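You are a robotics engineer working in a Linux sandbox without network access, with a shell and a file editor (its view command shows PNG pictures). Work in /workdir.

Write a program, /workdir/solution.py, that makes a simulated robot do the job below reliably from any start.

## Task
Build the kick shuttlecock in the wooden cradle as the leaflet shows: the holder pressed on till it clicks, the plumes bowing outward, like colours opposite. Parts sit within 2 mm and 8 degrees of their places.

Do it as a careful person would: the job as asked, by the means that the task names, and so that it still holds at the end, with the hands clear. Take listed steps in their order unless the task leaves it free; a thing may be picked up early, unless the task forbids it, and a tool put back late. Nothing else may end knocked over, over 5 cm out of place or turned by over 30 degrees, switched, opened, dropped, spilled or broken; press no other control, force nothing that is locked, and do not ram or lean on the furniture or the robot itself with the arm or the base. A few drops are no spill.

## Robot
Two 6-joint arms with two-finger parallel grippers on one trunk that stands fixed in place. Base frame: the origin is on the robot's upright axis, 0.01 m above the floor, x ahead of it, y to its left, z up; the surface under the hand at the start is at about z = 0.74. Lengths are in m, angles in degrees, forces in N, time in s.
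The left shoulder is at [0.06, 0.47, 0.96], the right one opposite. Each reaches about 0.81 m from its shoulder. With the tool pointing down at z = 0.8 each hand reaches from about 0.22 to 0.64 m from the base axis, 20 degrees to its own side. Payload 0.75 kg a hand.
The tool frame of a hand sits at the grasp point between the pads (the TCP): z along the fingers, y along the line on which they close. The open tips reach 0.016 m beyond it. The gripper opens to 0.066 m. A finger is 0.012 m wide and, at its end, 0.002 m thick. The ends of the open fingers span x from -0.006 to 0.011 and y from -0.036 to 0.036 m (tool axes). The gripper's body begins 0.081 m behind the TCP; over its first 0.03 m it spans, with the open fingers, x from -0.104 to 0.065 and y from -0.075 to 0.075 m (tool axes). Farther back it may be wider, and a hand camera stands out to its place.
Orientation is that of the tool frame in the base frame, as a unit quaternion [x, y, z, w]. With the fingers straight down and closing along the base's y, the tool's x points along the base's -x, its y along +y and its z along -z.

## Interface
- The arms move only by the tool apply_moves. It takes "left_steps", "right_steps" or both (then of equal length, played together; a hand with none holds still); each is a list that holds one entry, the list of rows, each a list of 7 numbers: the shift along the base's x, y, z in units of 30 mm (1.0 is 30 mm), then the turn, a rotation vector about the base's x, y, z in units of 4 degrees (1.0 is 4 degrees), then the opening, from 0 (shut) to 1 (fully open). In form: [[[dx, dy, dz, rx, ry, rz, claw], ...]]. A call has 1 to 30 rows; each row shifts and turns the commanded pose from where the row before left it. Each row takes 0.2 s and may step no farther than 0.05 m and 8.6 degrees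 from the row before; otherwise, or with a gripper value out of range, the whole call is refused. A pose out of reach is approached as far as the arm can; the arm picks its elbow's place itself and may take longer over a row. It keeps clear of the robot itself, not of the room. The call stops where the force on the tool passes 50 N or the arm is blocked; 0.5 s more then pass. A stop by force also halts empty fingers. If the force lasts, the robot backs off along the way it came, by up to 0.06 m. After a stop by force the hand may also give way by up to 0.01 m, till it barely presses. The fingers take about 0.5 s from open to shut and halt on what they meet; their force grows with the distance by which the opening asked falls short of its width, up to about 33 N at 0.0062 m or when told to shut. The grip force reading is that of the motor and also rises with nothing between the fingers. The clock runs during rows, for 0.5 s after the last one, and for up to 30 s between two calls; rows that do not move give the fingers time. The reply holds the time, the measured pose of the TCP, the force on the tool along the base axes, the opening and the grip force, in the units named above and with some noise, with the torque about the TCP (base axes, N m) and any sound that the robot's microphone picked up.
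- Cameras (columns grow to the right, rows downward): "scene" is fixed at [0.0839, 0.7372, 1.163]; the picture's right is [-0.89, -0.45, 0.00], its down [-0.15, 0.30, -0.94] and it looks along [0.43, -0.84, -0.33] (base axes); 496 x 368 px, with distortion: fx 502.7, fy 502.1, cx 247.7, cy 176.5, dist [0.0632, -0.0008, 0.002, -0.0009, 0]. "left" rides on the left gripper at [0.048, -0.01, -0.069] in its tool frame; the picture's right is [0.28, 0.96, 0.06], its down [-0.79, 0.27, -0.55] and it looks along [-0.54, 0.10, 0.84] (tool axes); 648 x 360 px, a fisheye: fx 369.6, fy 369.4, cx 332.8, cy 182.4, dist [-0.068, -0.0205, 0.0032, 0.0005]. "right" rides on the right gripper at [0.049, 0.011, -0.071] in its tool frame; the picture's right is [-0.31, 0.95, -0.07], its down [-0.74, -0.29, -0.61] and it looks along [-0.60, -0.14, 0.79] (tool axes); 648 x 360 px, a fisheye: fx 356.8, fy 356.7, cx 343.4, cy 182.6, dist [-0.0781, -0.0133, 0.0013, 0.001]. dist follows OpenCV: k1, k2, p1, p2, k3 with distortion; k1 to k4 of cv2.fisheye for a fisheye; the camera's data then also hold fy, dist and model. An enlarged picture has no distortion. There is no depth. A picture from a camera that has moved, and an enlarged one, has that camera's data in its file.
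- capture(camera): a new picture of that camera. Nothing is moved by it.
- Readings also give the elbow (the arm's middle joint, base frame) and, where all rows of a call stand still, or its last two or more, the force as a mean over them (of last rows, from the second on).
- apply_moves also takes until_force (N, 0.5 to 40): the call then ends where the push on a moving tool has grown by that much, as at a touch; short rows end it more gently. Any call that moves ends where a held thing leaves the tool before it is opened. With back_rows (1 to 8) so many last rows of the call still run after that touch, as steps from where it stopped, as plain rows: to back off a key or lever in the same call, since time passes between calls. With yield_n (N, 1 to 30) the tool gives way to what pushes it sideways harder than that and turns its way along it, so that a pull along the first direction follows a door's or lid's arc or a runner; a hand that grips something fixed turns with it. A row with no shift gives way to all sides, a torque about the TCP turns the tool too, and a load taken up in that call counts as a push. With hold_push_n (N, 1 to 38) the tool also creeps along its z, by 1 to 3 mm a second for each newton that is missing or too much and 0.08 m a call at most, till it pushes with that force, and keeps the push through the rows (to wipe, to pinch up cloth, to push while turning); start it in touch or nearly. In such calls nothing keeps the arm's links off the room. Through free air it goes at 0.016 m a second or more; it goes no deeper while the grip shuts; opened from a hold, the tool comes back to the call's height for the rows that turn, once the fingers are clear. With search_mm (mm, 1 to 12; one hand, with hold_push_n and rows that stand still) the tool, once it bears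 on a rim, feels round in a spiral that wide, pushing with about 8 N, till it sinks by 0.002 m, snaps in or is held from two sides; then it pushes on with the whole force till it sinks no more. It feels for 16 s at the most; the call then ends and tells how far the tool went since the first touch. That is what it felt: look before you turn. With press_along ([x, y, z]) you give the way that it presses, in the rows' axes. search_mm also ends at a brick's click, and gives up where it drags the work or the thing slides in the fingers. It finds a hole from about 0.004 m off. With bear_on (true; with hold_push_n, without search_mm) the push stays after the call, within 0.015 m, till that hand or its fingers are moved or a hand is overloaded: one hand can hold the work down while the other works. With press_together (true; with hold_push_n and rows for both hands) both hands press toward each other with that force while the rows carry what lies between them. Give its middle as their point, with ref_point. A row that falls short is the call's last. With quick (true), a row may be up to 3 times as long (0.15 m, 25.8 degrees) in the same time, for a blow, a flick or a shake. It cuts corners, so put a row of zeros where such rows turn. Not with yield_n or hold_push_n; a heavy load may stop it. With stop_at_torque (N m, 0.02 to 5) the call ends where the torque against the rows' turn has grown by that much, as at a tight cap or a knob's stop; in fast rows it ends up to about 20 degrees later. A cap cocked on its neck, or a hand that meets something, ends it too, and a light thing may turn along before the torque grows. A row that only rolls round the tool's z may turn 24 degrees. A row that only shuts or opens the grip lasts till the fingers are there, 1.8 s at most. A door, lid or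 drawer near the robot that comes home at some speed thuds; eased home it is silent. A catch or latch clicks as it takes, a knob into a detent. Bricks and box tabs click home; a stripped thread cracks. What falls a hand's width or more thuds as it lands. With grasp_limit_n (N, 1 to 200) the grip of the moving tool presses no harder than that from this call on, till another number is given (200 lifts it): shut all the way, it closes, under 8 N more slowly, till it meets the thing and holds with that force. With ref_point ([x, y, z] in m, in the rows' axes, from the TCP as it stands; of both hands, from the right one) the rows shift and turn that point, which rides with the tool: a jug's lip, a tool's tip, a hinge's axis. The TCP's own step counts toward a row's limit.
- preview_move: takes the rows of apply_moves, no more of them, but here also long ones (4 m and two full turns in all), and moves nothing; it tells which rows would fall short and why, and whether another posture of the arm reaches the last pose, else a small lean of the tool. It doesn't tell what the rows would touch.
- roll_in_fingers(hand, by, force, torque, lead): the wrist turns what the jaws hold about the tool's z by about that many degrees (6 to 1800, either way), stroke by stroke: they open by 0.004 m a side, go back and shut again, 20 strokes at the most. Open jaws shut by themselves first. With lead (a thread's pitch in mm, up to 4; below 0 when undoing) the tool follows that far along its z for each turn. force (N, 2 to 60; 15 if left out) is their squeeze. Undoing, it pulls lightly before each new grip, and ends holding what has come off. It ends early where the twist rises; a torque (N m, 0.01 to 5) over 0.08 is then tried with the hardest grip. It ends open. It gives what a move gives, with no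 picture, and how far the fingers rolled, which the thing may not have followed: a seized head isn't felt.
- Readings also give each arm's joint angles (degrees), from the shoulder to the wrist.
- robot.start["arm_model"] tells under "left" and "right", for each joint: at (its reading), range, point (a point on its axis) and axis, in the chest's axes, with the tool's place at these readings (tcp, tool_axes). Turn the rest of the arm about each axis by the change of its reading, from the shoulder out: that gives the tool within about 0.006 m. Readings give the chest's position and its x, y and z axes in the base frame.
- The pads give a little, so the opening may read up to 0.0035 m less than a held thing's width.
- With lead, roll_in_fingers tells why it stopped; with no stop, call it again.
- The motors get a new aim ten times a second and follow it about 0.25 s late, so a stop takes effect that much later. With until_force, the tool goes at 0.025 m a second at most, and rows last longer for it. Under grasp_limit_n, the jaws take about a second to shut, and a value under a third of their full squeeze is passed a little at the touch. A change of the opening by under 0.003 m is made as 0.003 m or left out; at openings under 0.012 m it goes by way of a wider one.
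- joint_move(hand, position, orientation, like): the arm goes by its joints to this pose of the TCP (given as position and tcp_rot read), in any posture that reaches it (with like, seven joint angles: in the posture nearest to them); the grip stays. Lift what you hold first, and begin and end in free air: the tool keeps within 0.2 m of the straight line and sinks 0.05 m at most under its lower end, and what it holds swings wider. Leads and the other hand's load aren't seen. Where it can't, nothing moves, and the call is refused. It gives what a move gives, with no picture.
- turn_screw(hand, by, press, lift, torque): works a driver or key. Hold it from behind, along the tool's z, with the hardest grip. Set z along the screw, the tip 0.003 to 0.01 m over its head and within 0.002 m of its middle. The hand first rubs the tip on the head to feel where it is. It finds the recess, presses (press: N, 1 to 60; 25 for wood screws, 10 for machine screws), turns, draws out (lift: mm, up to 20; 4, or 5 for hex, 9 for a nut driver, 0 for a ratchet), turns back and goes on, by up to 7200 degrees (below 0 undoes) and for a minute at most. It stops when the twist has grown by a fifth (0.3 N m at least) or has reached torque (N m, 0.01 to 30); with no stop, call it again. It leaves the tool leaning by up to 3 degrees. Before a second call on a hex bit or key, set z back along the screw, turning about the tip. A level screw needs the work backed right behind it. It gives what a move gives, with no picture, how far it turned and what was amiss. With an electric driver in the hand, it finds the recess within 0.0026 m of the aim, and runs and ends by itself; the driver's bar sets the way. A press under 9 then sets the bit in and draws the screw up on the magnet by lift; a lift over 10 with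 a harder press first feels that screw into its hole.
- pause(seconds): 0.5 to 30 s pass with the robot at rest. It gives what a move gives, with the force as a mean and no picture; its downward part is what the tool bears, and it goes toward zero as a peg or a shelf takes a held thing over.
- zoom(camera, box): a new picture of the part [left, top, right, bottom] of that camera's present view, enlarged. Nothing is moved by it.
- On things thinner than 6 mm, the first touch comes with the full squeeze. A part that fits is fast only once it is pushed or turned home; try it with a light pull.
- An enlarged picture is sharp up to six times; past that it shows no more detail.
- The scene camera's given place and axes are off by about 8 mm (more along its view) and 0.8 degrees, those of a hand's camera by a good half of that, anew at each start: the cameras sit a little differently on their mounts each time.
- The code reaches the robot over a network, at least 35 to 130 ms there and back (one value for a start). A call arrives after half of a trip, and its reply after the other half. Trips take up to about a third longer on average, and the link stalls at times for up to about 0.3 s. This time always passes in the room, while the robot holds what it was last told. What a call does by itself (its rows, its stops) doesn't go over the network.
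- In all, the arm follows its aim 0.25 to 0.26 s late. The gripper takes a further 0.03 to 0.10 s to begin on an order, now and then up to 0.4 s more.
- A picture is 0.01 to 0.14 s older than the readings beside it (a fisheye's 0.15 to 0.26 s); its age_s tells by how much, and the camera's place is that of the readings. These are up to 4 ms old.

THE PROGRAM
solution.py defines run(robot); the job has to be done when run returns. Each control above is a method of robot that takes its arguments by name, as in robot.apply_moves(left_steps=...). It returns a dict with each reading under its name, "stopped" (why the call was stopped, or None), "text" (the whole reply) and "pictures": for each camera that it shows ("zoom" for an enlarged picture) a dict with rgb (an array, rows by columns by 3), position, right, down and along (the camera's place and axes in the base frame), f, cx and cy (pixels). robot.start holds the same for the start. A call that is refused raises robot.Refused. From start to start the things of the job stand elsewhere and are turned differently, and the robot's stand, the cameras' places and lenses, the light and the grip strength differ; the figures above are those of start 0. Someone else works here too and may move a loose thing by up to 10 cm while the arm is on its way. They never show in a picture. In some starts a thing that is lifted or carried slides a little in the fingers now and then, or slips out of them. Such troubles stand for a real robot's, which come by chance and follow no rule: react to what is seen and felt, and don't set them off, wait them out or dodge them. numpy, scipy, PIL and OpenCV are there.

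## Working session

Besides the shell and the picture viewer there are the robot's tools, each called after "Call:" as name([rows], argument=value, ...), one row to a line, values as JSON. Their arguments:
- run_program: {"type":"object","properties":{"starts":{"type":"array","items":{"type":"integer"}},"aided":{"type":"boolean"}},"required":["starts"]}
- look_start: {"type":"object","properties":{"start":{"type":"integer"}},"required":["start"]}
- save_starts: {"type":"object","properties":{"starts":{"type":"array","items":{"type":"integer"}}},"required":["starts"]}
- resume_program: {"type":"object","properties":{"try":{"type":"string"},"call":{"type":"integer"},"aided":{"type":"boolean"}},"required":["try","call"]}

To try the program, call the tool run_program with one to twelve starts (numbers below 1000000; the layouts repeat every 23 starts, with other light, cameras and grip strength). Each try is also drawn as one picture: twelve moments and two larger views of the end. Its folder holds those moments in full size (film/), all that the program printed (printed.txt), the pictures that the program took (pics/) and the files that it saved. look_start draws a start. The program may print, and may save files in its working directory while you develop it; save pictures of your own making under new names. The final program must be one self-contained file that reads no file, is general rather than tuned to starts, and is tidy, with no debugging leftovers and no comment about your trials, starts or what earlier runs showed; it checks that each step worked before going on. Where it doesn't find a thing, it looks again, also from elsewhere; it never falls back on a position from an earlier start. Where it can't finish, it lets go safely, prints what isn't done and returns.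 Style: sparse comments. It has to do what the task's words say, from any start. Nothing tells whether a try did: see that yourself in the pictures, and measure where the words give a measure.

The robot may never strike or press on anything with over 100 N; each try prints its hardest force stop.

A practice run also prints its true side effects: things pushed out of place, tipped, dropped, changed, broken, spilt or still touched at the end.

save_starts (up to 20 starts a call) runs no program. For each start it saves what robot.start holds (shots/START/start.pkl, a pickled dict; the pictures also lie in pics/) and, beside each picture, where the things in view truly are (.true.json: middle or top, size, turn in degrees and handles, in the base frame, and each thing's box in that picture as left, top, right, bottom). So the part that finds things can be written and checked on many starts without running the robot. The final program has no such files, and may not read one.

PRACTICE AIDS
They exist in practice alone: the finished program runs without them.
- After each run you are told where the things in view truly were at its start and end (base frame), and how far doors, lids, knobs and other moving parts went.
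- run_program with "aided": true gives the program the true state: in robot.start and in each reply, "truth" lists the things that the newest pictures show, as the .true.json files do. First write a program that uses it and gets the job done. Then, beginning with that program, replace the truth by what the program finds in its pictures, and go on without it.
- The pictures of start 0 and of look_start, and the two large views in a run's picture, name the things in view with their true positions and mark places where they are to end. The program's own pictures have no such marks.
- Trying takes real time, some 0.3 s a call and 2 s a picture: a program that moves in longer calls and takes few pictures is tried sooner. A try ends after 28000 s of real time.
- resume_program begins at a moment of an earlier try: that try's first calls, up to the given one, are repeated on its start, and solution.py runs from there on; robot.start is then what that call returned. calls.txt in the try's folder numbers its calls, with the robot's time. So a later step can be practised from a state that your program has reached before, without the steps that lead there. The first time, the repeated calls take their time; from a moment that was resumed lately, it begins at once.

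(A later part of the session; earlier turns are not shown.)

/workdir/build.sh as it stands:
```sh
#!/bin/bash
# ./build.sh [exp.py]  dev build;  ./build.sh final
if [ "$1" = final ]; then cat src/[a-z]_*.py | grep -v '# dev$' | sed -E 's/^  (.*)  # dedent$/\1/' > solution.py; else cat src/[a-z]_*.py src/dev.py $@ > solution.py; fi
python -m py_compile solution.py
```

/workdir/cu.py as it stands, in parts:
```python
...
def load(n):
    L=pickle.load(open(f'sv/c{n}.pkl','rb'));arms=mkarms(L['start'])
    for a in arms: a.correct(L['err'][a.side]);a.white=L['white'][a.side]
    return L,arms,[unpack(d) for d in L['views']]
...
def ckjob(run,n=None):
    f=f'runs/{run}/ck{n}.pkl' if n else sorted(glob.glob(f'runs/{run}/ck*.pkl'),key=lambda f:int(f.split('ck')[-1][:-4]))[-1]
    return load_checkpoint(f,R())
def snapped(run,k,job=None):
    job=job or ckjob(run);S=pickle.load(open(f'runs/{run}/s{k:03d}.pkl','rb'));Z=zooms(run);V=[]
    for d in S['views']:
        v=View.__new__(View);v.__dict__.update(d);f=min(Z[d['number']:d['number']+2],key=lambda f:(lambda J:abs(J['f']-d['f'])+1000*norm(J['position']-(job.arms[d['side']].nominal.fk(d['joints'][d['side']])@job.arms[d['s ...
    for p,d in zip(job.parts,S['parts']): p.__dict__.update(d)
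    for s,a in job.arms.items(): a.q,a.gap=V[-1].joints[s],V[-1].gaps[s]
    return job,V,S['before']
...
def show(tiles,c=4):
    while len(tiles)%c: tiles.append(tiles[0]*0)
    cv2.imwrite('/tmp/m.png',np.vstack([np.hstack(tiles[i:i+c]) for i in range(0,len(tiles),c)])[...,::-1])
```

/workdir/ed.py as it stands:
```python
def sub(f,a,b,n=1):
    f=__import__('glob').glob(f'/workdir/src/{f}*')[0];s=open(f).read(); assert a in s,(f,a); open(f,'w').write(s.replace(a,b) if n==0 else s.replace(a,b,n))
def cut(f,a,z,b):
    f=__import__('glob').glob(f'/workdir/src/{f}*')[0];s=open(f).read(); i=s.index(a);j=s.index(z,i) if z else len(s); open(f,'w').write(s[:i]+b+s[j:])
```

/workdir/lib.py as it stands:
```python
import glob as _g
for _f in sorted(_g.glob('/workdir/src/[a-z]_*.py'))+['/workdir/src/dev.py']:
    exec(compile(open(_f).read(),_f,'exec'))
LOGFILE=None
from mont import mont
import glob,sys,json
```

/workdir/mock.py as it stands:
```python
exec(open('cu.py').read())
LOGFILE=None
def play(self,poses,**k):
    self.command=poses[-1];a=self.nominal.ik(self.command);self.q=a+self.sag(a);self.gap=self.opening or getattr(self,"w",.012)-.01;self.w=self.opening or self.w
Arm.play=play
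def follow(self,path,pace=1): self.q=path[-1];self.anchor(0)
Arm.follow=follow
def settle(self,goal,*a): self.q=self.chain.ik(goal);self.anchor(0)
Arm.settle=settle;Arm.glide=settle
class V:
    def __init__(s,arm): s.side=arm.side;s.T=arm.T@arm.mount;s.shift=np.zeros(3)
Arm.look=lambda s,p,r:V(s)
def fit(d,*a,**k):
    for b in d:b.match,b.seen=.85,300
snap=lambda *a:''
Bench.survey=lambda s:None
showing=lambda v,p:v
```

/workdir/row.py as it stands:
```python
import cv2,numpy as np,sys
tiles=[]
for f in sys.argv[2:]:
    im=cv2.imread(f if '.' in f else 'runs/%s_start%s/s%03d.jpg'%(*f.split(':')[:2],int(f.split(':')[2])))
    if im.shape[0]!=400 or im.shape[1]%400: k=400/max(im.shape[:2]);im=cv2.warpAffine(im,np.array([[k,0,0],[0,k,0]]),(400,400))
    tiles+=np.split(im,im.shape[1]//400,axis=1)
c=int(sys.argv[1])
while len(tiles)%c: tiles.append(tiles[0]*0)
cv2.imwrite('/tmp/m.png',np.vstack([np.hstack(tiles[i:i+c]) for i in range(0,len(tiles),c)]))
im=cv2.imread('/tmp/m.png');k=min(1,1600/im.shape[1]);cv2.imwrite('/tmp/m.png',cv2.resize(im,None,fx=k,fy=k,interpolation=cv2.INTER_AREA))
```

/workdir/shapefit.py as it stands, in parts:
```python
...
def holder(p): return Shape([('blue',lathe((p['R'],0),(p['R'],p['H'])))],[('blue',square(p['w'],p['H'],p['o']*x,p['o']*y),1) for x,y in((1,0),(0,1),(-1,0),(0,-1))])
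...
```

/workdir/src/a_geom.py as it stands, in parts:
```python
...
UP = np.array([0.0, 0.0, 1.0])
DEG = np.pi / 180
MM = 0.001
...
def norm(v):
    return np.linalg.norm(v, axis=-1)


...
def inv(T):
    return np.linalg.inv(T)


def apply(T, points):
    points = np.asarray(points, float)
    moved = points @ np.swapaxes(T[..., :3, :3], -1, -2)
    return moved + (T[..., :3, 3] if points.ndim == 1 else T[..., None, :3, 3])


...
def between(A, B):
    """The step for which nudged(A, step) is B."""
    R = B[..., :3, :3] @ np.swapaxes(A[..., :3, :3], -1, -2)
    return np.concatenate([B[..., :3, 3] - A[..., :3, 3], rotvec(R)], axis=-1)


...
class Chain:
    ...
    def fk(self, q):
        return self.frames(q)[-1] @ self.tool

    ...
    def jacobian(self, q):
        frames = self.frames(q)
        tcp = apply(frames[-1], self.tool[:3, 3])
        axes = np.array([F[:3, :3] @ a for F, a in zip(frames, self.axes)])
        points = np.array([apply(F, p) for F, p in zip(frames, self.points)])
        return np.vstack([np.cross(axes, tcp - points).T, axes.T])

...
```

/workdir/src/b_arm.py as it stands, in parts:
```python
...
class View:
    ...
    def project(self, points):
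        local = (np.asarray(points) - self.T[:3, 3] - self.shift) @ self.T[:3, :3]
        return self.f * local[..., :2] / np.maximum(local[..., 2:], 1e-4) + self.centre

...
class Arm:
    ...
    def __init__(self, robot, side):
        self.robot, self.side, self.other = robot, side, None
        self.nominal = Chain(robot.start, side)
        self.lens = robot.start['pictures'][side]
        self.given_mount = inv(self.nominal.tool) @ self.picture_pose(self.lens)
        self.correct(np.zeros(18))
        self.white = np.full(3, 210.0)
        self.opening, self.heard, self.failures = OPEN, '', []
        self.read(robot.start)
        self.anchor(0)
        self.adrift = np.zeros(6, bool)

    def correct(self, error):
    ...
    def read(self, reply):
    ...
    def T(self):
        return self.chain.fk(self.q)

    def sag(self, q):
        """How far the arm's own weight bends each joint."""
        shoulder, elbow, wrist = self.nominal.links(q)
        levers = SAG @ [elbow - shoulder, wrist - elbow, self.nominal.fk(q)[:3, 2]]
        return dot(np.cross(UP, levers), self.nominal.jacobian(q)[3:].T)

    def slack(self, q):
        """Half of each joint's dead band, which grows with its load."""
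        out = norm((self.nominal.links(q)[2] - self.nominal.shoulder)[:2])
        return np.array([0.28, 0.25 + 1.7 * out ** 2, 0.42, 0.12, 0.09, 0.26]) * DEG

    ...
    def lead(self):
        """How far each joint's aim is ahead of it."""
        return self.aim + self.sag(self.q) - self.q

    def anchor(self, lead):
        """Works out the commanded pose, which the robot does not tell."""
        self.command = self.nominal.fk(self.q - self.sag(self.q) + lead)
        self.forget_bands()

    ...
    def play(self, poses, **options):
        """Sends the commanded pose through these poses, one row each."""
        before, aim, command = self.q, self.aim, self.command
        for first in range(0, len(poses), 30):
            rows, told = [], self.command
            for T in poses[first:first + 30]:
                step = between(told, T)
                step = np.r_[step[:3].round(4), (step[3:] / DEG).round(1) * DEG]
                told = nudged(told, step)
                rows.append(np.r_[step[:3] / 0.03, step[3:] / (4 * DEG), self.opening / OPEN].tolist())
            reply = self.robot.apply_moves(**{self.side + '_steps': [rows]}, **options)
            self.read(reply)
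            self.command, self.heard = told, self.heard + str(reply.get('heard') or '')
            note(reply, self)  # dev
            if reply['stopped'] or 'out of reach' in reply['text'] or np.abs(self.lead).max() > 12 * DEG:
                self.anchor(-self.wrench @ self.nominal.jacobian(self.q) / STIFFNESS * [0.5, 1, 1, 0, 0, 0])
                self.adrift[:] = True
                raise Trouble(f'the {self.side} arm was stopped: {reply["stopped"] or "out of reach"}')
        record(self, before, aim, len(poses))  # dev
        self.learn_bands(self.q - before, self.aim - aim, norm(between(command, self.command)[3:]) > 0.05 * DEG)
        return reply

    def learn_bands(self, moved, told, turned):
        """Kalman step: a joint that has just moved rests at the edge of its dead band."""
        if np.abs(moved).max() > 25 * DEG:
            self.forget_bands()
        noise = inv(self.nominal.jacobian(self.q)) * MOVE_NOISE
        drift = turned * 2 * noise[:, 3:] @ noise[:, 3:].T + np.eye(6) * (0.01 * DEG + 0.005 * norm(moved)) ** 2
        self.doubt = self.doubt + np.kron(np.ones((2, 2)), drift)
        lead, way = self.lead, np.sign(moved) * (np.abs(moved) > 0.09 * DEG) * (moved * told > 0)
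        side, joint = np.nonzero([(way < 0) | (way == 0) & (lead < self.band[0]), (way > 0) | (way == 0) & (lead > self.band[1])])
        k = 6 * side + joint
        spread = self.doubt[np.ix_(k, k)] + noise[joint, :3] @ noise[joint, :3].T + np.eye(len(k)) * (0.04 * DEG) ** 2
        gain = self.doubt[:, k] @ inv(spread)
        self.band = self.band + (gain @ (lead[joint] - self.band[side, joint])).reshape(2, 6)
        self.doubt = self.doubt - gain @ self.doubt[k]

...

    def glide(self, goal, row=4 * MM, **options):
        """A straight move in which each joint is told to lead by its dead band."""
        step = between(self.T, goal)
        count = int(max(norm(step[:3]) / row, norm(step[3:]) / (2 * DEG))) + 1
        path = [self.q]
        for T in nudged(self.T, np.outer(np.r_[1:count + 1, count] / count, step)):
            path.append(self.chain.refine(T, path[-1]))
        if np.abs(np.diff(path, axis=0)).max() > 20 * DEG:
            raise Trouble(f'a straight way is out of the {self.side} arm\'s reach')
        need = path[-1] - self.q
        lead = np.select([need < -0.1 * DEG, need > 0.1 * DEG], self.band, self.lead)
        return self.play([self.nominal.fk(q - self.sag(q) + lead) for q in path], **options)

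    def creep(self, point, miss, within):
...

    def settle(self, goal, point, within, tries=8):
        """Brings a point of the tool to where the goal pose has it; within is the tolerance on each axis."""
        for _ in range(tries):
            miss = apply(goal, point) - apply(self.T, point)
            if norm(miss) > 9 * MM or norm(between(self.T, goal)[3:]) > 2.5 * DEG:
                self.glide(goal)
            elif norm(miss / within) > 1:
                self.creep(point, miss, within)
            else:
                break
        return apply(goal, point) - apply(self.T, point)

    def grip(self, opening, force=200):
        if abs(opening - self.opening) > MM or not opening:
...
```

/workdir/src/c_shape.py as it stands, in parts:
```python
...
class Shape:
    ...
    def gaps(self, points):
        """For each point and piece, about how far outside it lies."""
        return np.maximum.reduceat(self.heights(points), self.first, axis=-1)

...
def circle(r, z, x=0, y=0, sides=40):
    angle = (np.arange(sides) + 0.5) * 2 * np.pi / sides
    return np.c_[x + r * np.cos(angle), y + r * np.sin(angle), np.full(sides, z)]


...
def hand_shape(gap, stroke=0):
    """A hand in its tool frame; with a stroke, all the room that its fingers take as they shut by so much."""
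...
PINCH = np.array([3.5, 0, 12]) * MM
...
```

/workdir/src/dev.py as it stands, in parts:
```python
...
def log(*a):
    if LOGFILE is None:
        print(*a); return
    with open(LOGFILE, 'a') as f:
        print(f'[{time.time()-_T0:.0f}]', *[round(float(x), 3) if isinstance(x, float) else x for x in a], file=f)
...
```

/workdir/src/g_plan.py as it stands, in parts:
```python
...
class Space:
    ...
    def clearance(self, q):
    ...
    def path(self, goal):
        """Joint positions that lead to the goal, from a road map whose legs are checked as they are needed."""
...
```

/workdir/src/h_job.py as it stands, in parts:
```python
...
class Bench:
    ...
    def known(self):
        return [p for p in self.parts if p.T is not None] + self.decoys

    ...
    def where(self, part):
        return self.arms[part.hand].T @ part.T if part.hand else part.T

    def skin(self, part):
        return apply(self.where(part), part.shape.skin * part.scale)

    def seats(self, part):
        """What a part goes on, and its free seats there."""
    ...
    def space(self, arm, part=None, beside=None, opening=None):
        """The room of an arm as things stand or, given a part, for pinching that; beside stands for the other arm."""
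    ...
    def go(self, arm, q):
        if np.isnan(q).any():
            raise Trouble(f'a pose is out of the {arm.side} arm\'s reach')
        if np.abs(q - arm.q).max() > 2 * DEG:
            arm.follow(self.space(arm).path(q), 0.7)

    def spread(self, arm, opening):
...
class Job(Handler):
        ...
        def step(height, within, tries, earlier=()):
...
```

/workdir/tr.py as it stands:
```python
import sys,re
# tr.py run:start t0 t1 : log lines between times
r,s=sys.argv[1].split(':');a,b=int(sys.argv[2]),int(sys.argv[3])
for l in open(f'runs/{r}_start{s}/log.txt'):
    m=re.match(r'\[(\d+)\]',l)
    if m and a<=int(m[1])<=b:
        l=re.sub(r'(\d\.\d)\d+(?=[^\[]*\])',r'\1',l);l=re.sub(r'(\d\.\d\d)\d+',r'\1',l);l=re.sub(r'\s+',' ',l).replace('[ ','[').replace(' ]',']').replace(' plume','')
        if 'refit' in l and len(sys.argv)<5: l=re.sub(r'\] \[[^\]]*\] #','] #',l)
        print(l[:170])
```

```bash
cd /workdir; python tr.py 039:17 0 9999 | grep -B9 "done rubber\|done feather" | cut -c1-110; for s in 3 10 4 9 12 13 16 17 18 19; do echo -n "$s: "; python tr.py 039:$s 0 9999 | grep -B1 "done rubber\|done yellow\|done feather" | grep " off" | cut -d' ' -f3- | tr '\n' ' '; echo; done; python row.py 6 039:18:133 039:17:147
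```

```text
[353] off [-0.8 0.3 8.6 -1.7 0.8 0.4] [-3.3 -2.3 0.1] [0. 0.0 20.8] 
[361] refit rubber foot 0.88 303 0 [0.6] #9 
[361] off [-0.4 -0.5 2.9 -1.6 0.4 0.2] [1.6 3.7 -0.7] [0.1 0.2 20.7] 
[370] refit rubber foot 0.87 363 0 [0.6] #10 
[370] off [-0.0 -0.0 5.1 -1.9 0.8 0.4] [-2.3 -1.6 -0.4] [0.1 0.1 20.7] 
[373] refit rubber foot 0.78 202 0 [0.6] #11 
[373] off [0.0 -0.0 0.9 -1.4 -0.1 -0.] 
[377] refit rubber foot 0.84 216 0 [0.7] #12 
[377] off [0.1 -0.0 0.9 -1.4 -0.0 -0.0] 
[377] CHECKPOINT 102 done rubber foot 
--
[771] off [-0.3 -0.3 10.8 0.0 -0.0 -0.2] [-0.2 -0.7 -0.3] [0.3 -0.1 18.6] 
[777] refit feather holder 0.78 315 0 [0.6 0.6 0.7] #59 
[777] off [0.4 0.1 6.4 1.9 -1.0 -0.0] [3.5 2.2 6.] [0.7 -0.1 18.3] 
[786] pressed 16 [1. 0.6 16.9] [491.4 -151.7 830.3] 
[802] pressed 24 [1.2 1.3 20.5] [490.7 -152.2 829.1] 
[823] NOTE 489.8 None snap 
[823] pressed 32 [4.1 3. 23.4] [489.8 -152.7 824.5] 
[846] refit feather holder 0.71 365 0 [0.7 0.6 0.7] #60 
[846] off [0.4 0.2 0.5 2.8 -3.1 0.0] 
[846] CHECKPOINT 309 done feather holder 
3: [-0.0 0.9 0.3 0.7 -0.4 0.0]  [-0.5 0.2 0.0 -0.1 0.0 -0.]  [-0.2 0.2 -0.6 -0.5 -0.0 -0.7]  [-0.2 0.5 -0.5 -0.8 -0.2 -0.0]  
10: [-0.1 0.3 0.8 0.0 -1.0 -0.]  [-0.0 -0.3 -0.1 -0.4 -0.2 -0.]  [-0.1 -0.0 -0.8 -0.6 0.3 0.5]  
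4: [0.5 -0.1 0.6 -0.0 -0.2 -0.0]  [-0.1 0.0 -0.0 0.3 0.1 -0.]  [-0.3 -0.0 -0.9 -0.3 -0.0 0.1]  
9: [-0.7 0.8 0.4 -0. -0.1 0.]  [-0.4 0.2 -0.0 -0.1 -0.2 -0.]  [-0.2 0.2 -0.4 -0.0 -0.1 -0.2]  
12: [0.3 0.0 0.8 -0.1 -0.7 -0.]  [0.2 0.0 -0.0 0.2 -0.1 -0.]  [0.0 -0.1 -0.5 1.3 -0.2 1.6]  
13: [-0.0 0.2 0.5 0.4 -0.6 0.]  [0.3 0.0 -0.1 -0.1 -0.3 0.]  [-0.1 0.3 -0.6 0.0 0.0 -0.1]  
16: [0.6 -0.3 0.7 -0.0 0.4 -0.]  [0.3 -0.2 -0.1 0.3 -0.0 0.]  [-0.6 0.1 -0.5 -0.1 -0.9 0.3]  
17: [0.1 -0.0 0.9 -1.4 -0.0 -0.0]  [0.0 -0.2 -0.2 0.4 -1.1 -0.0]  [0.4 0.2 0.5 2.8 -3.1 0.0]  
18: [0.2 -0.6 0.3 0.0 -0.2 -0.]  [-0.1 -0.1 -0.1 0.0 -0.6 0.]  [-0.4 1.4 -0.4 -0.2 0.6 -0.5]  
19: [-0.7 -0.0 0.9 0.6 -1.8 0.0]  [0.1 -0.5 -0.1 0.4 -0.2 0.]  [0.3 -0.0 -0.7 -0.3 1.3 -0.]  
```

View /tmp/m.png

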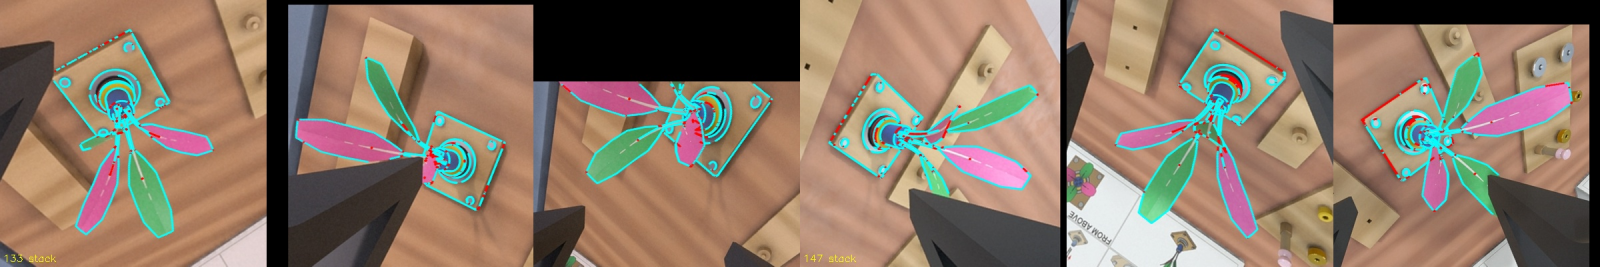

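```bash
cd /workdir; python tr.py 039:3 0 9999 | grep -B5 -A1 TROUBLE | cut -c1-130 | head -48; echo =====13; python tr.py 039:13 0 9999 | grep -B6 -A6 TROUBLE | cut -c1-150
```

```text
[1144] close green 0.79 178 [-0.9 0.1 0.7 -0.6 0.6 0.3] #89 
[1147] close green 0.81 200 [-0.9 0.1 0.0 -1.1 0.2 0.1] #90 
[1151] close green 0.81 199 [-0.5 0.3 -0.2 -1.4 -0.0 -0.0] #91 
[1154] close green 0.81 201 [0.0 0.2 -0.4 -1.5 -0.2 -0.1] #92 
[1155] NOTE 859.6 stopped in row 2 (left hand): the force on the tool passed its limit at 50 N (the readings are from after the st
[1155] TROUBLE the left arm was stopped: stopped in row 2 (left hand): the force on the tool passed its limit at 50 N (the reading
[1161] path left 23 -0.9 [7.6 20.] 
--
[1285] path left 20 -0.0 [20. 7.3] 
[1289] close green 0.77 144 [-0.6 1.0 -0.0 -0.7 0.1 0.0] #94 
[1292] close green 0.72 98 [-0.8 1.0 -0.2 -0.8 0.1 0.0] #95 
[1296] close green 0.70 83 [-0.7 1.2 -0.3 -0.9 0.0 0.0] #96 
[1300] close green 0.14 55 [-1.2 0.4 -0.8 -1.0 -0.3 0.6] #97 
[1300] TROUBLE the green is not where it was expected build>mount>pick>close_on 
[1302] path left 20 -0.0 [7.5 20.] 
--
[1630] path right 29 -0.0 [20. 14.1] 
[1644] refit green 0.78 322 0 [0.6 0.5 0.7 0.8] #134 
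[1644] off [-12.0 0.7 35.2 0.1 0.0 -0.3] [1.9 3. 3.1] [27.6 0.2 108.5] 
[1644] insert green right 0.30 [59.6 42.5 59.3 -29.6 34.4 -8.3] [19.0 21.1 120.4 95.9 42.1 -89.1] 
[1675] refit green 0.81 397 0 [0.5 0.4 0.1 0.1] #135 
[1675] TROUBLE the feather holder is not where it was expected build>mount>insert>step>measure 
[1683] refit green 0.75 143 0 [] #136 
--
[1808] feather holder 0.71 308.52 [-1.6 1.6 -0.1 -1.2 -1.0 -2.9] 
[1808] yellow disc 0.7 140.62 [-1.4 1.2 -0.2 -1.7 -1.7 -0.0] 
[1809] feather holder [0.7] 
[1811] pink [0.7] 
[1816] CHECKPOINT 825 survey 4 of 23 views 
[1816] TROUBLE the feather holder has not stayed in its place build 
[1893] stack #144 
--
[2352] refit feather holder 0.69 176 0 [] #169 
[2352] hold 23.5 [-0.4 0.1 -0.3 0.0 -0.0 -0.0] pinch [-0.1 0.0 16.6] 
[2352] direct or taken 0.40 5.19 
[2352] CHECKPOINT 1115 held feather holder 
[2397] refit feather holder 0.66 320 6 [0.6 0.1 0.0] #170 
[2397] TROUBLE the rubber foot is not where it was expected build>mount>insert>new_view>measure 
[2424] refit feather holder 0.68 180 0 [] #171 
[2424] hold 23.5 [0.2 -0.1 -0.3 -0.1 -0.1 -0.1] pinch [-0.2 0.1 16.6] 
[2425] direct [0.5 2.2] 
[2425] direct or taken 1.98 5.19 
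[2425] CHECKPOINT 1121 held feather holder 
[2556] refit feather holder 0.64 334 10 [0.6 0.1 0.0] #172 
[2556] TROUBLE the rubber foot is not where it was expected build>mount>insert>new_view>measure 
[2594] refit feather holder 0.66 180 1 [] #173 
--
[3329] CHECKPOINT 1309 done green 
=====13
[1277] path right 11 -0.0 [20. 20.] 
[1296] close green 0.80 192 [-0.0 -0.2 -0.9 -1.5 0.2 0.2] #106 
[1301] close green 0.43 72 [0.0 -0.0 -0.8 -1.7 0.3 -0.0] #107 
[1304] close green 0.56 62 [0.2 0.3 -1.6 -2.7 -0.1 -0.6] #108 
[1307] close green 0.58 61 [0.4 0.5 -1.9 -3.2 -0.3 -0.9] #109 
[1314] NOTE 974.0 stopped in row 11 (left hand): the force on the tool passed its limit at 50 N (the readings are from after the stop); the commanded 
[1314] TROUBLE the left arm was stopped: stopped in row 11 (left hand): the force on the tool passed its limit at 50 N (the readings are from after th
[1318] refit green 0.68 37 0 [] #110 
[1318] hold 1.6 [-1.3 -1.3 -0.8 -2.5 4.0 0.1] pinch [0.8 2.8 28.6] 
[1322] refit green 0.75 255 0 [] #111 
[1322] hold 1.6 [-1.7 -1.1 -0.2 -1.3 7.0 -0.8] pinch [0.5 4.4 27.7] 
[1323] direct [1.2 1.4] 
[1323] direct or taken inf 3.13 
```

```bash
cd /workdir; python tr.py 039:3 1100 1290 | grep pick;  python tr.py 039:13 1250 1290 | grep pick; python tr.py 039:3 2590 3000 | grep -v "refit\|close\|off\|direct" | cut -c1-120 | head -20; python row.py 6 039:3:89 039:3:92 039:3:96 039:3:97 039:13:106 039:13:109 039:3:134 039:3:135 039:3:170
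```

```text
[1120] pick green left 11.26 0.01 [0. 0. 11.2] [0.6 -0.0 -0.7] [54.8 46.4 83.1 -55.8 36.5 -139.2] 
[1272] pick green left 12.25 0.01 [0. 0. 11.2] [0.6 -0.0 -0.7] [54.8 47.0 81.3 -54.7 36.8 39.7] 
[1276] pick green left 12.63 0.02 [0.2 0. 27.9] [-0.0 -0.7 -0.6] [29.3 56.4 67.5 61.8 48.7 -82.4] 
[2594] hold 23.5 [0.1 -0.0 -0.5 -0.1 -0.1 -0.0] pinch [-0.1 0.0 16.6] 
[2595] CHECKPOINT 1129 held feather holder 
[2716] insert feather holder left 3.55 [31.3 45.7 64.3 33.0 64.3 -85.9] [58.4 38.4 77.5 -32.0 30.9 48.] 
[2891] pressed 16 [-0.2 3.1 18.4] [499.3 97.0 820.5] 
[2929] pressed 24 [0.4 1.3 24.2] [498.8 98.5 816.7] 
[2973] pressed 32 [-7.3 3.5 28.1] [499.2 97.9 816.8] 
```

View /tmp/m.png

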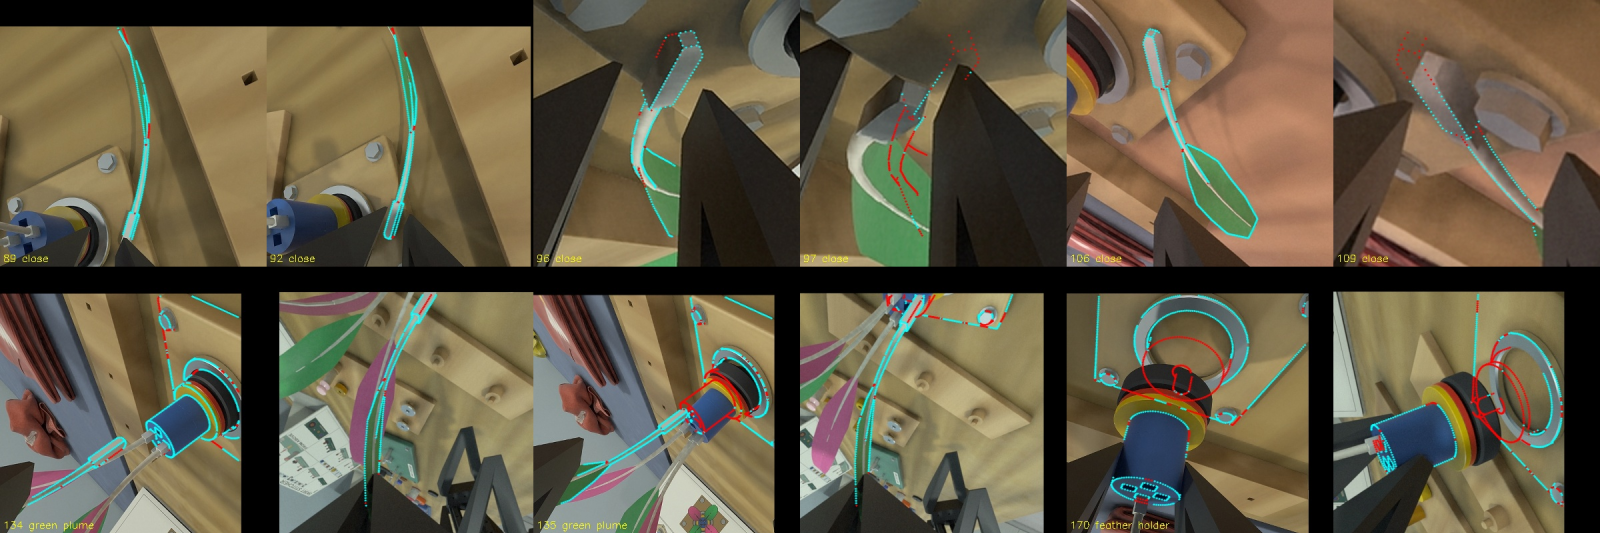

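```bash
cd /workdir; cat > t49.py <<'E'
exec(open('cu.py').read())
run='039_start3';job=ckjob(run);tiles=[]
for k in (134,135):
    job,V,_=snapped(run,k,job);p=[p for p in job.plumes if p.hand][0];a=job.arms[p.hand]
    for v in V[-2:]:
        im=v.rgb.copy()
        for o in job.plumes:
          if o.seat is not None:
            for q in v.project(apply(o.T,o.shape.points[::3]*o.scale)): cv2.circle(im,tuple(int(x) for x in q.clip(-1e5,1e5)),1,(0,255,255),-1)
        tiles.append(cv2.resize(im,(400,400)))
    print(k,job.space(a,p).clearance(a.q[None])/MM,[round(cKDTree(job.skin(o)).query(job.skin(p))[0].min()/MM,1) for o in job.plumes if o is not p],[between(o.seat,inv(job.holder.T)@o.T)[3:]/DEG for o in job.plumes if o.seat is not None],a.T[:3,2],job.space(a.other).clearance(a.other.q[None])/MM)
show(tiles,4)
E
OMP_NUM_THREADS=1 python t49.py
```

```text
134 [20.] [np.float64(16.6), np.float64(14.5), np.float64(23.7)] [array([3.7 , 0.17, 0.39]), array([-4.71, -3.9 , -0.55]), array([-3.72,  3.8 , -0.1 ])] [ 0.6   0.51 -0.62] [20.]
135 [20.] [np.float64(4.6), np.float64(4.8), np.float64(11.2)] [array([3.76, 0.17, 0.51]), array([-4.64, -3.9 , -0.43]), array([-3.66,  3.79,  0.02])] [ 0.59  0.51 -0.63] [20.]
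```

View /tmp/m.png

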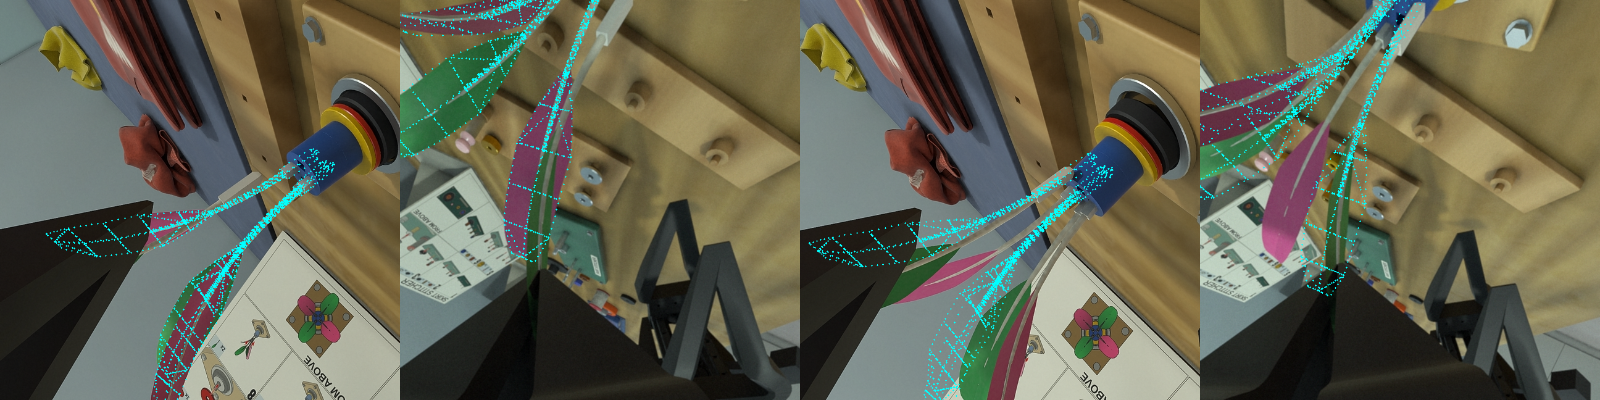

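```bash
cd /workdir; cat >> cu.py <<'E'
def moves(run):
    out=[]
    with open(f'runs/{run}/moves.pkl','rb') as f:
        while True:
            try: out.append(pickle.load(f))
            except EOFError: return out
E
cat > t54.py <<'E'
exec(open('cu.py').read())
# run:start:snap t0 t1 -> tip of the held part in the base part's frame after each move
r,s,k=sys.argv[1].split(':');run=f'{r}_start{s}';job,V,_=snapped(run,int(k));p=[p for p in job.parts if p.hand][0];a=job.arms[p.hand];base=job.seats(p)[0]
tm={int(l.split()[0]):(float(l.split()[2]),float(l.split()[3])) for l in open(f'runs/{run}/times.txt')}
for m in moves(run):
    if int(sys.argv[2])<tm[m['n']][0]<int(sys.argv[3]) and m['side']==p.hand:
        f=lambda q:((inv(base.T)@a.chain.fk(q)@p.T)[:3,3]/MM).round(1)
        print(m['n'],tm[m['n']][1],m['kind'],f(m['q']),'dq',((m['q']-m['q0'])/DEG).round(1),'daim',((m['aim']-m['aim0'])/DEG).round(1),m['wrench'][:3])
E
OMP_NUM_THREADS=1 python t54.py 039:3:134 1625 1676
```

```text
737 1.9 follow [-18.    0.8  47.4] dq [  39.9   -2.1  -36.1 -136.1  -62.2   78.1] daim [  40.    -2.3  -34.8 -137.4  -63.8   79.2] [1.9 3.  3.1]
742 5.6 glide [-6.7 -4.4 17.1] dq [-1.2  2.6  0.4 -0.1 -2.  -0.4] daim [-1.9  2.8  0.   1.  -1.9 -2. ] [0.3 1.9 2.6]
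743 6.6 glide [-7.6 -6.5 15.7] dq [-0.  -0.   0.   0.8  0.4 -1.1] daim [-0.1 -1.4 -0.3  1.   0.2 -1.1] [-2.1 -2.1 -2.9]
744 9.9 glide [-5.8 -3.3 21.3] dq [-0.2 -0.3 -0.1  0.6 -0.6 -0.8] daim [-0.1 -0.8 -0.  -0.1 -0.6  0.1] [ 0.5  0.6 -3.3]
745 6.4 glide [-7.9 -0.6 28.4] dq [ 0.2 -0.6  0.1 -0.  -0.1  0.5] daim [ 0.6 -0.3 -0.3 -0.4  0.5  0.8] [ 1.3  2.2 -2.3]
748 7.4 glide [-7.8 -2.9 50.9] dq [ 0.1 -1.2 -2.4  2.7  3.9 -3.4] daim [-0.  -1.3 -2.8  3.6  3.9 -4.4] [-0.3 -0.8 -3.9]
```

```bash
cd /workdir; cat > t55.py <<'E'
exec(open('cu.py').read())
E={}
for d in sorted(glob.glob(f'runs/{sys.argv[1]}_start*')):
    run=d[5:];job=ckjob(run);prev={};big=[]
    for m in moves(run):
        p=prev.get(m['side']);a=job.arms[m['side']]
        if m['kind']=='glide' and p:
            dq=m['q']-m['q0'];lead0=m['aim0']+p['sag']-m['q0'];lead=np.select([dq<-.1*DEG,dq>.1*DEG],p['band'],m['aim']+m['sag']-m['q'])
            e=(a.chain.fk(m['q'])[:3,3]-a.chain.fk(m['aim']+m['sag']-lead)[:3,3])/MM;E.setdefault(p['kind'],[]).append(e)
            if norm(e)>7: big.append((m['n'],p['kind'][0],int(e[2])))
        prev[m['side']]=m
    print(run,big)
for k,e in E.items(): print(k,len(e),np.percentile(norm(np.array(e)),[50,80,90,97,100]))
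E
OMP_NUM_THREADS=1 python t55.py 039
```

```text
039_start10 [(477, 'f', 8)]
039_start12 [(369, 'g', -12), (406, 'g', -10)]
039_start13 [(305, 'g', -13), (462, 'f', -7), (509, 'c', -8), (531, 'g', -10), (566, 'g', -6)]
039_start16 [(185, 'g', -8), (338, 'g', -14), (339, 'g', -14), (386, 'g', -11), (446, 'g', -26)]
039_start17 [(100, 'g', -7), (126, 'g', -11), (127, 'g', -9), (527, 'g', -8), (632, 'g', -11), (644, 'g', 11)]
039_start18 [(405, 'g', -15), (580, 'g', -13), (736, 'f', 6), (783, 'g', -15), (894, 'c', 7), (895, 'g', 0), (896, 'g', 11), (900, 'c', 11), (902, 'g', 17), (903, 'g', 27), (907, 'g', -23), (1038, 'c', 10), (1039, 'g', 26), (1040, 'g', 17), (1041, 'g', 17), (1042, 'g', 26), (1044, 'g', -15), (1100, 'f', 9), (1104, 'c', 8), (1111, 'c', -14), (1167, 'f', 7), (1172, 'c', 6), (1178, 'c', 10), (1179, 'g', 13)]
039_start19 [(390, 'g', -12), (570, 'g', -10)]
039_start3 [(363, 'g', -17), (468, 'c', -11), (524, 'f', 0), (535, 'c', 9), (536, 'g', 0), (537, 'g', 0), (541, 'c', -13), (596, 'f', -3), (683, 'g', -9), (692, 'f', -1), (709, 'g', -10), (744, 'g', -23), (748, 'g', -9), (882, 'f', -2), (905, 'f', 7), (909, 'g', -10), (962, 'f', 1), (1037, 'f', 0), (1100, 'f', -4), (1234, 'f', -3), (1290, 'f', -7)]
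039_start4 [(146, 'g', -25), (147, 'g', -18), (148, 'g', -8), (375, 'f', -14), (440, 'c', 9), (441, 'g', 13), (442, 'g', 17), (443, 'g', 12), (444, 'g', 17), (452, 'g', -29), (465, 'f', 8), (577, 'g', -8)]
039_start9 [(325, 'g', -16), (334, 'g', -25), (445, 'f', -8), (477, 'g', -13), (600, 'f', -13)]
follow 249 [ 2.69  4.78  6.49  9.86 16.74]
creep 175 [ 1.31  3.02  5.11 11.96 16.28]
grip 236 [ 2.39  3.87  5.87 12.82 31.81]
glide 107 [ 2.39 14.3  20.47 27.81 29.61]
```

```bash
cd /workdir; cat > t56.py <<'E'
exec(open('cu.py').read())
for s in sys.argv[1:]:
    r,st,a0,a1=s.split(':');run=f'{r}_start{st}';job=ckjob(run);M=moves(run);side=[m for m in M if m['n']<=int(a1)][-1]['side'];a=job.arms[side];print(s)
    for m in M:
        if int(a0)<=m['n']<=int(a1) and m['side']==side:
            j=[1,2];print(m['n'],m['kind'][:3],'dp',((a.chain.fk(m['q'])-a.chain.fk(m['q0']))[:3,3]/MM).round(),'dq',(m['q']-m['q0'])[j]/DEG,'daim',(m['aim']-m['aim0'])[j]/DEG,'lead',(m['aim']+m['sag']-m['q'])[j]/DEG,'band',(m['band'][:,j].T/DEG).ravel())
E
OMP_NUM_THREADS=1 python t56.py 039:12:360:369 039:16:176:185 039:4:138:148 039:3:736:743
```

```text
039:12:360:369
368 gri dp [-1.  1. -0.] dq [ 0.16 -0.27] daim [ 0. -0.] lead [ 0.49 -0.14] band [ 0.63  1.98 -1.22 -0.39]
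369 gli dp [ -5. -43.  -6.] dq [-5.46 12.39] daim [-6.97 13.08] lead [-1.12  0.52] band [ 0.46  0.67 -0.33 -0.21]
039:16:176:185
177 cre dp [0. 0. 0.] dq [0. 0.] daim [-0.13  0.12] lead [0.19 0.14] band [-0.01  0.56 -0.41  0.57]
178 cre dp [-1.  1. -0.] dq [ 0.01 -0.  ] daim [ 0.19 -0.15] lead [ 0.37 -0.01] band [-0.01  0.56 -0.41  0.57]
179 cre dp [0. 0. 0.] dq [0. 0.] daim [-0.16  0.27] lead [0.21 0.26] band [-0.01  0.56 -0.41  0.57]
180 cre dp [0. 0. 0.] dq [0. 0.] daim [ 0.13 -0.19] lead [0.34 0.07] band [-0.01  0.56 -0.41  0.57]
181 cre dp [-1.  1.  0.] dq [-0.02  0.01] daim [-0.18  0.19] lead [0.18 0.26] band [-0.01  0.56 -0.41  0.57]
184 gri dp [-0. -1.  0.] dq [-0.    0.01] daim [0. 0.] lead [0.18 0.25] band [-0.01  0.56 -0.41  0.57]
185 gli dp [-25.  10.  26.] dq [-3.3   0.51] daim [-4.6   1.06] lead [-1.15  0.81] band [-0.01  0.56 -0.4   0.58]
039:4:138:148
140 gri dp [0. 0. 0.] dq [ 0.02 -0.04] daim [ 0. -0.] lead [ 0.45 -0.23] band [-0.97  0.47 -0.28  0.56]
142 fol dp [ 32. 126.  -0.] dq [-3.67 -5.95] daim [-3.19 -5.93] lead [ 1.14 -0.11] band [-0.97  0.47 -0.28  0.56]
144 gli dp [ -1.  -0. -55.] dq [ 5.93 -0.76] daim [ 5.61 -0.71] lead [ 0.83 -0.09] band [ 1.12  2.47 -0.1   0.74]
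145 gli dp [0. 1. 0.] dq [ 0.03 -0.09] daim [-1.47  0.01] lead [-0.67  0.02] band [ 1.01  0.85 -0.02  0.82]
146 gli dp [-3. -1.  0.] dq [-0.61  1.15] daim [-0.87  1.28] lead [-0.94  0.14] band [0.17 0.62 0.28 1.1 ]
147 gli dp [1. 1. 5.] dq [-0.17 -0.76] daim [-0.39 -1.12] lead [-1.16 -0.22] band [-0.23  0.64 -0.01 -0.32]
148 gli dp [ 4.  4. 10.] dq [-0.72 -0.07] daim [-0.5   0.03] lead [-0.93 -0.11] band [-0.75  0.53  0.06  0.34]
039:3:736:743
737 fol dp [  4. 225.   7.] dq [ -2.07 -36.06] daim [ -2.34 -34.82] lead [-0.1   1.65] band [-1.18  0.19  0.27  0.95]
742 gli dp [ 11.  -5. -30.] dq [2.6  0.41] daim [2.83 0.01] lead [0.14 1.24] band [-0.08  1.38  1.59  2.4 ]
743 gli dp [-1. -1. -1.] dq [-0.03  0.02] daim [-1.43 -0.35] lead [-1.26  0.87] band [-0.03  0.07  1.29  1.49]
```

```bash
cd /workdir; grep "pick green" runs/039_start13/log.txt | tail -1; cat > t57.py <<'E'
exec(open('cu.py').read())
for run,t,k in (('039_start13',1314,109),('039_start3',1155,92)):
    job,V,_=snapped(run,k);tm={int(l.split()[0]):float(l.split()[2]) for l in open(f'runs/{run}/times.txt')};a=job.arms['left'];print(run)
    M=[m for m in moves(run) if m['side']=='left' and t-22<tm[m['n']]<t+1]
    for m in M[:2]+M[-3:]: print(m['n'],m['kind'][:3],(apply(a.chain.fk(m['q']),PINCH)/MM-job.table/MM*UP).round(1),m['wrench'][:3],((m['aim']+m['sag']-m['q'])/DEG).round(1))
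    p=min(job.plumes,key=lambda p:cKDTree(job.skin(p)).query(apply(a.T,PINCH))[0])
    for o in job.known():
        g=[hand_shape(x).gaps(apply(inv(a.T),job.skin(o))).min()/MM for x in (a.gap,.003)]
        if min(g)<12 and o is not p: print(o.name,np.array(g),end=' ')
    print(a.T[:3,1])
    if k==109: job,V,_=snapped(run,110);a=job.arms['left'];print('after',apply(a.T,PINCH)/MM-job.table/MM*UP)
E
OMP_NUM_THREADS=1 python t57.py
```

```text
[1276] pick green plume left 12.637 0.023 [ 0.22  0.   27.95] [-0.02 -0.74 -0.67] [ 29.33  56.42  67.55  61.8   48.74 -82.46]
039_start13
504 fol [515.7  68.7  58.9] [ 1.  -1.3  1.8] [ 0.4  0.8  0.1 -0.1 -0.3  0.3]
506 gli [515.4  64.2  14.6] [-4.4  5.9  6.4] [ 0.5  0.9 -0.1  0.1 -0.5 -0.3]
528 cre [516.9  51.4  15.2] [ 2.7 -0.8  7.2] [-0.2  1.2  1.  -0.4 -0.3 -0.9]
529 gri [514.7  50.5  15.9] [-2.1  1.2  9.6] [-0.3  1.3  0.9 -0.4 -0.6 -0.8]
531 gli [510.5  49.9  42.3] [ 6.1 -3.7 -4. ] [-0.5 -1.1  0.1 -0.2  0.1  0.6]
cradle [ 0.96 -1.04] rubber foot [ 8.44 17.8 ] red disc [ 9.4  18.76] yellow disc [ 8.85 18.21] [ 0.96  0.18 -0.22]
after [510.67  49.96  42.56]
039_start3
444 gri [512.  119.8 159. ] [-9.   4.7 -1.4] [ 0.3  0.5 -0.4 -0.4  0.2  0.5]
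447 fol [470.5  60.7  62. ] [ 0.2 -1.2  3. ] [-0.   0.7  0.3  0.3  0.2 -0.2]
464 cre [478.9  57.1  20.9] [-19.5  13.   27.5] [-1.7  2.6 -0.1 -0.3 -2.   0.2]
466 cre [479.   56.8  21. ] [-29.6  25.4  30.4] [-1.7  3.  -1.4 -0.  -1.7 -0.2]
468 gli [465.3  57.5  68.8] [ 3.8 -6.5 -3.9] [ 0.3 -0.7  0.7 -0.2 -0.1 -0.6]
cradle [1.29 2.83] rubber foot [ 9.34 12.41] red disc [10.53 13.93] yellow disc [ 9.6  13.45] pink plume [9.46 9.46] [-0.62 -0.6  -0.51]
```

```bash
cd /workdir; cat > /tmp/e.py <<'E'
from ed import *
sub('b_','''        self.adrift = np.zeros(6, bool)
''','')
sub('b_','''                self.adrift[:] = True
''','')
cut('b_','    def follow(self','    def glide(self','''    def swing(self, goal):
        """Goes straight to these joint positions."""
        start = self.q
        aim = goal - self.sag(goal) + np.clip((goal - start) / DEG, -1, 1) * self.slack(goal)
        fine = self.nominal.fk(np.linspace(self.aim, aim, 200))
        steps = between(fine[:-1], fine[1:])
        length = np.r_[0, np.cumsum(np.maximum(norm(steps[:, :3]) / 0.028, norm(steps[:, 3:]) / (4.5 * DEG)))]
        marks = np.linspace(0, length[-1], int(length[-1]) + 2)[1:-1]
        self.play(list(fine[np.searchsorted(length, marks)]) + [fine[-1]] * 3)
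        usual = np.where(np.abs(goal - start) > 3 * DEG, np.sign(goal - start) * self.slack(goal), self.lead)
        if norm(self.nominal.jacobian(self.q) @ (usual - self.lead) * np.repeat([1, 0.25], 3)) > 8 * MM:
            log('  anchored', self.side, (usual - self.lead) / DEG)  # dev
            self.anchor(usual)

''')
sub('b_','''        if np.abs(moved).max() > 25 * DEG:''','''        if np.abs(moved).max() > 20 * DEG:''')
sub('b_','''        self.band = self.band + (gain @ (lead[joint] - self.band[side, joint])).reshape(2, 6)
''','''        widest = 1.5 * self.slack(self.q) + np.array([0.3, 0.3, 0.4, 1, 0.5, 1]) * DEG
        self.band = np.clip(self.band + (gain @ (lead[joint] - self.band[side, joint])).reshape(2, 6), -widest, widest)
''')
sub('h_','''            arm.follow(self.space(arm).path(q), 0.7)
''','''            for stop in self.space(arm).path(q):
                arm.swing(stop)
''')
sub('b_','''    def glide(self, goal, row=4 * MM, **options):''','''    def glide(self, goal):''')
sub('b_','norm(step[:3]) / row','norm(step[:3]) / (4 * MM)')
sub('b_','''        return self.play([self.nominal.fk(q - self.sag(q) + lead) for q in path], **options)
''','''        self.play([self.nominal.fk(q - self.sag(q) + lead) for q in path])
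        log('  glide off', self.side, step[:3] / MM, between(goal, self.T)[:3] / MM) if norm(between(goal, self.T)[:3]) > 7 * MM else 0  # dev
''')
sub('b_''' '','''0.05 * DEG)
        return reply
''','''0.05 * DEG)
''')
sub('b_','''                break
        return apply(goal, point) - apply(self.T, point)
''','''                break
''')
sub('b_','within, tries=8)','within, tries)')
E
PYTHONPATH=. python /tmp/e.py; sed -i 's/^def follow(self,path,pace=1): self.q=path\[-1\]/def follow(self,q): self.q=q/; s/^Arm.follow=/Arm.swing=/' mock.py; ./build.sh; cat > t58.py <<'E'
exec(open('cu.py').read())
D=[];L=[]
for d in sorted(glob.glob('runs/039_start*')):
    run=d[5:];job=ckjob(run)
    for m in moves(run):
        a=job.arms[m['side']]
        if m['kind']=='follow' and m['n']<50:
            dq=m['q']-m['q0'];lead=m['aim']+m['sag']-m['q'];u=np.where(abs(dq)>3*DEG,np.sign(dq)*a.slack(m['q']),lead)
            D.append(norm(a.nominal.jacobian(m['q'])@(u-lead)*np.repeat([1,.25],3))/MM)
        if m['kind']=='glide' and run[9:] not in('3','13','18'):
            dq=m['q']-m['q0'];lead=m['aim']+m['sag']-m['q'];L.append(np.where(abs(dq)>1*DEG,(np.sign(dq)*lead-1.5*a.slack(m['q']))/DEG,np.nan))
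print(np.percentile(D,[50,90,99,100]));print(np.nanpercentile(L,[50,95,99],axis=0))
E
OMP_NUM_THREADS=1 python t58.py; for s in 4 9 16; do echo == $s; python tr.py 039:$s 0 9999 | grep -B4 TROUBLE | cut -c1-120; done
```

```text
[2.45 3.6  5.22 6.8 ]
[[-0.12 -0.26 -0.21 -0.08 -0.01 -0.14]
 [ 0.05  0.19  0.31  0.34  0.38  0.39]
 [ 0.11  0.33  0.49  0.66  0.56  0.74]]
== 4
[886] CHECKPOINT 369 done pink 
[887] direct [0.7 0.4] 
[887] pick pink left 3.32 0.01 [0.2 0. 29.8] [0.0 -0.4 -0.9] [42.6 52.9 62.8 22.9 46.7 -38.0] 
[897] close pink 0.24 178 [-2.0 -2.2 2.1 0.5 0.0 -1.2] #72 
[897] TROUBLE the pink is not where it was expected build>mount>pick>close_on 
--
[1360] CHECKPOINT 598 done green 
[1361] direct [1.3 1.3] 
[1362] pick green left 6.19 0.01 [0.2 0. 29.8] [0.3 -0.5 -0.7] [40.9 59.3 58.1 32.2 22.8 -32.5] 
[1370] close green 0.23 145 [-3.0 -3.4 1.4 -0.1 0.7 0.9] #110 
[1370] TROUBLE the green is not where it was expected build>mount>pick>close_on 
--
[1525] refit green 0.68 228 1 [0.6 0.3 0.4 0.6] #123 
[1525] off [-17.5 2.8 35.7 -0.0 0.9 1.6] [2. -1.1 -1.2] [38.3 7.1 122.0] 
[1525] insert green left 0.20 [47.7 25.9 101.6 112.0 37.9 8.2] [21.6 41.9 94.8 73.6 71.4 -43.3] 
[1535] refit green 0.4 186 20 [0.6 0.4 0.5 0.6] #124 
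[1535] TROUBLE the green is not where it was expected build>mount>insert>step>measure 
== 9
[935] direct [0.3 0.3] 
[944] pick pink right 2.53 0.01 [0.2 0. 28.7] [0.5 0.2 -0.8] [46.1 55.4 63.2 -31.2 32.7 99.0] 
[956] close pink 0.71 198 [2.5 -1.8 -0.9 -3.3 0.9 -0.2] #65 
[960] close pink 0.12 157 [2.7 -1.3 -0.8 -3.4 0.8 0.2] #66 
[960] TROUBLE the pink is not where it was expected build>mount>pick>close_on 
== 16
[1229] refit green 0.59 254 20 [0.7 0.5 0.7 0.6] #110 
[1229] off [0.6 -0.1 11.0 1.2 -2.1 -1.2] [4.9 2.4 0.6] [19.6 -1.2 92.4] 
[1295] refit green 0.62 230 4 [0.7 0.5 0.6 0.6] #111 
[1295] off [-0.7 0.0 3.2 -0.1 4.6 0.9] 
[1295] TROUBLE the green is not in its place build>mount 
--
[1529] refit green 0.76 463 0 [0.7 0.5 0.8 0.7] #139 
[1529] off [-0.3 0.1 16.8 0.0 0.0 -1.0] [0.4 -1.7 -3.8] [29.0 1.9 107.5] 
[1532] refit green 0.71 220 1 [0.6 0.5 0.7 0.6] #140 
[1532] off [1.1 -6.7 12.8 -1.7 -1.8 -4.0] [0.9 -0.4 2.2] [28.4 2.2 105.6] 
[1532] TROUBLE the green does not go in build>mount>insert 
```

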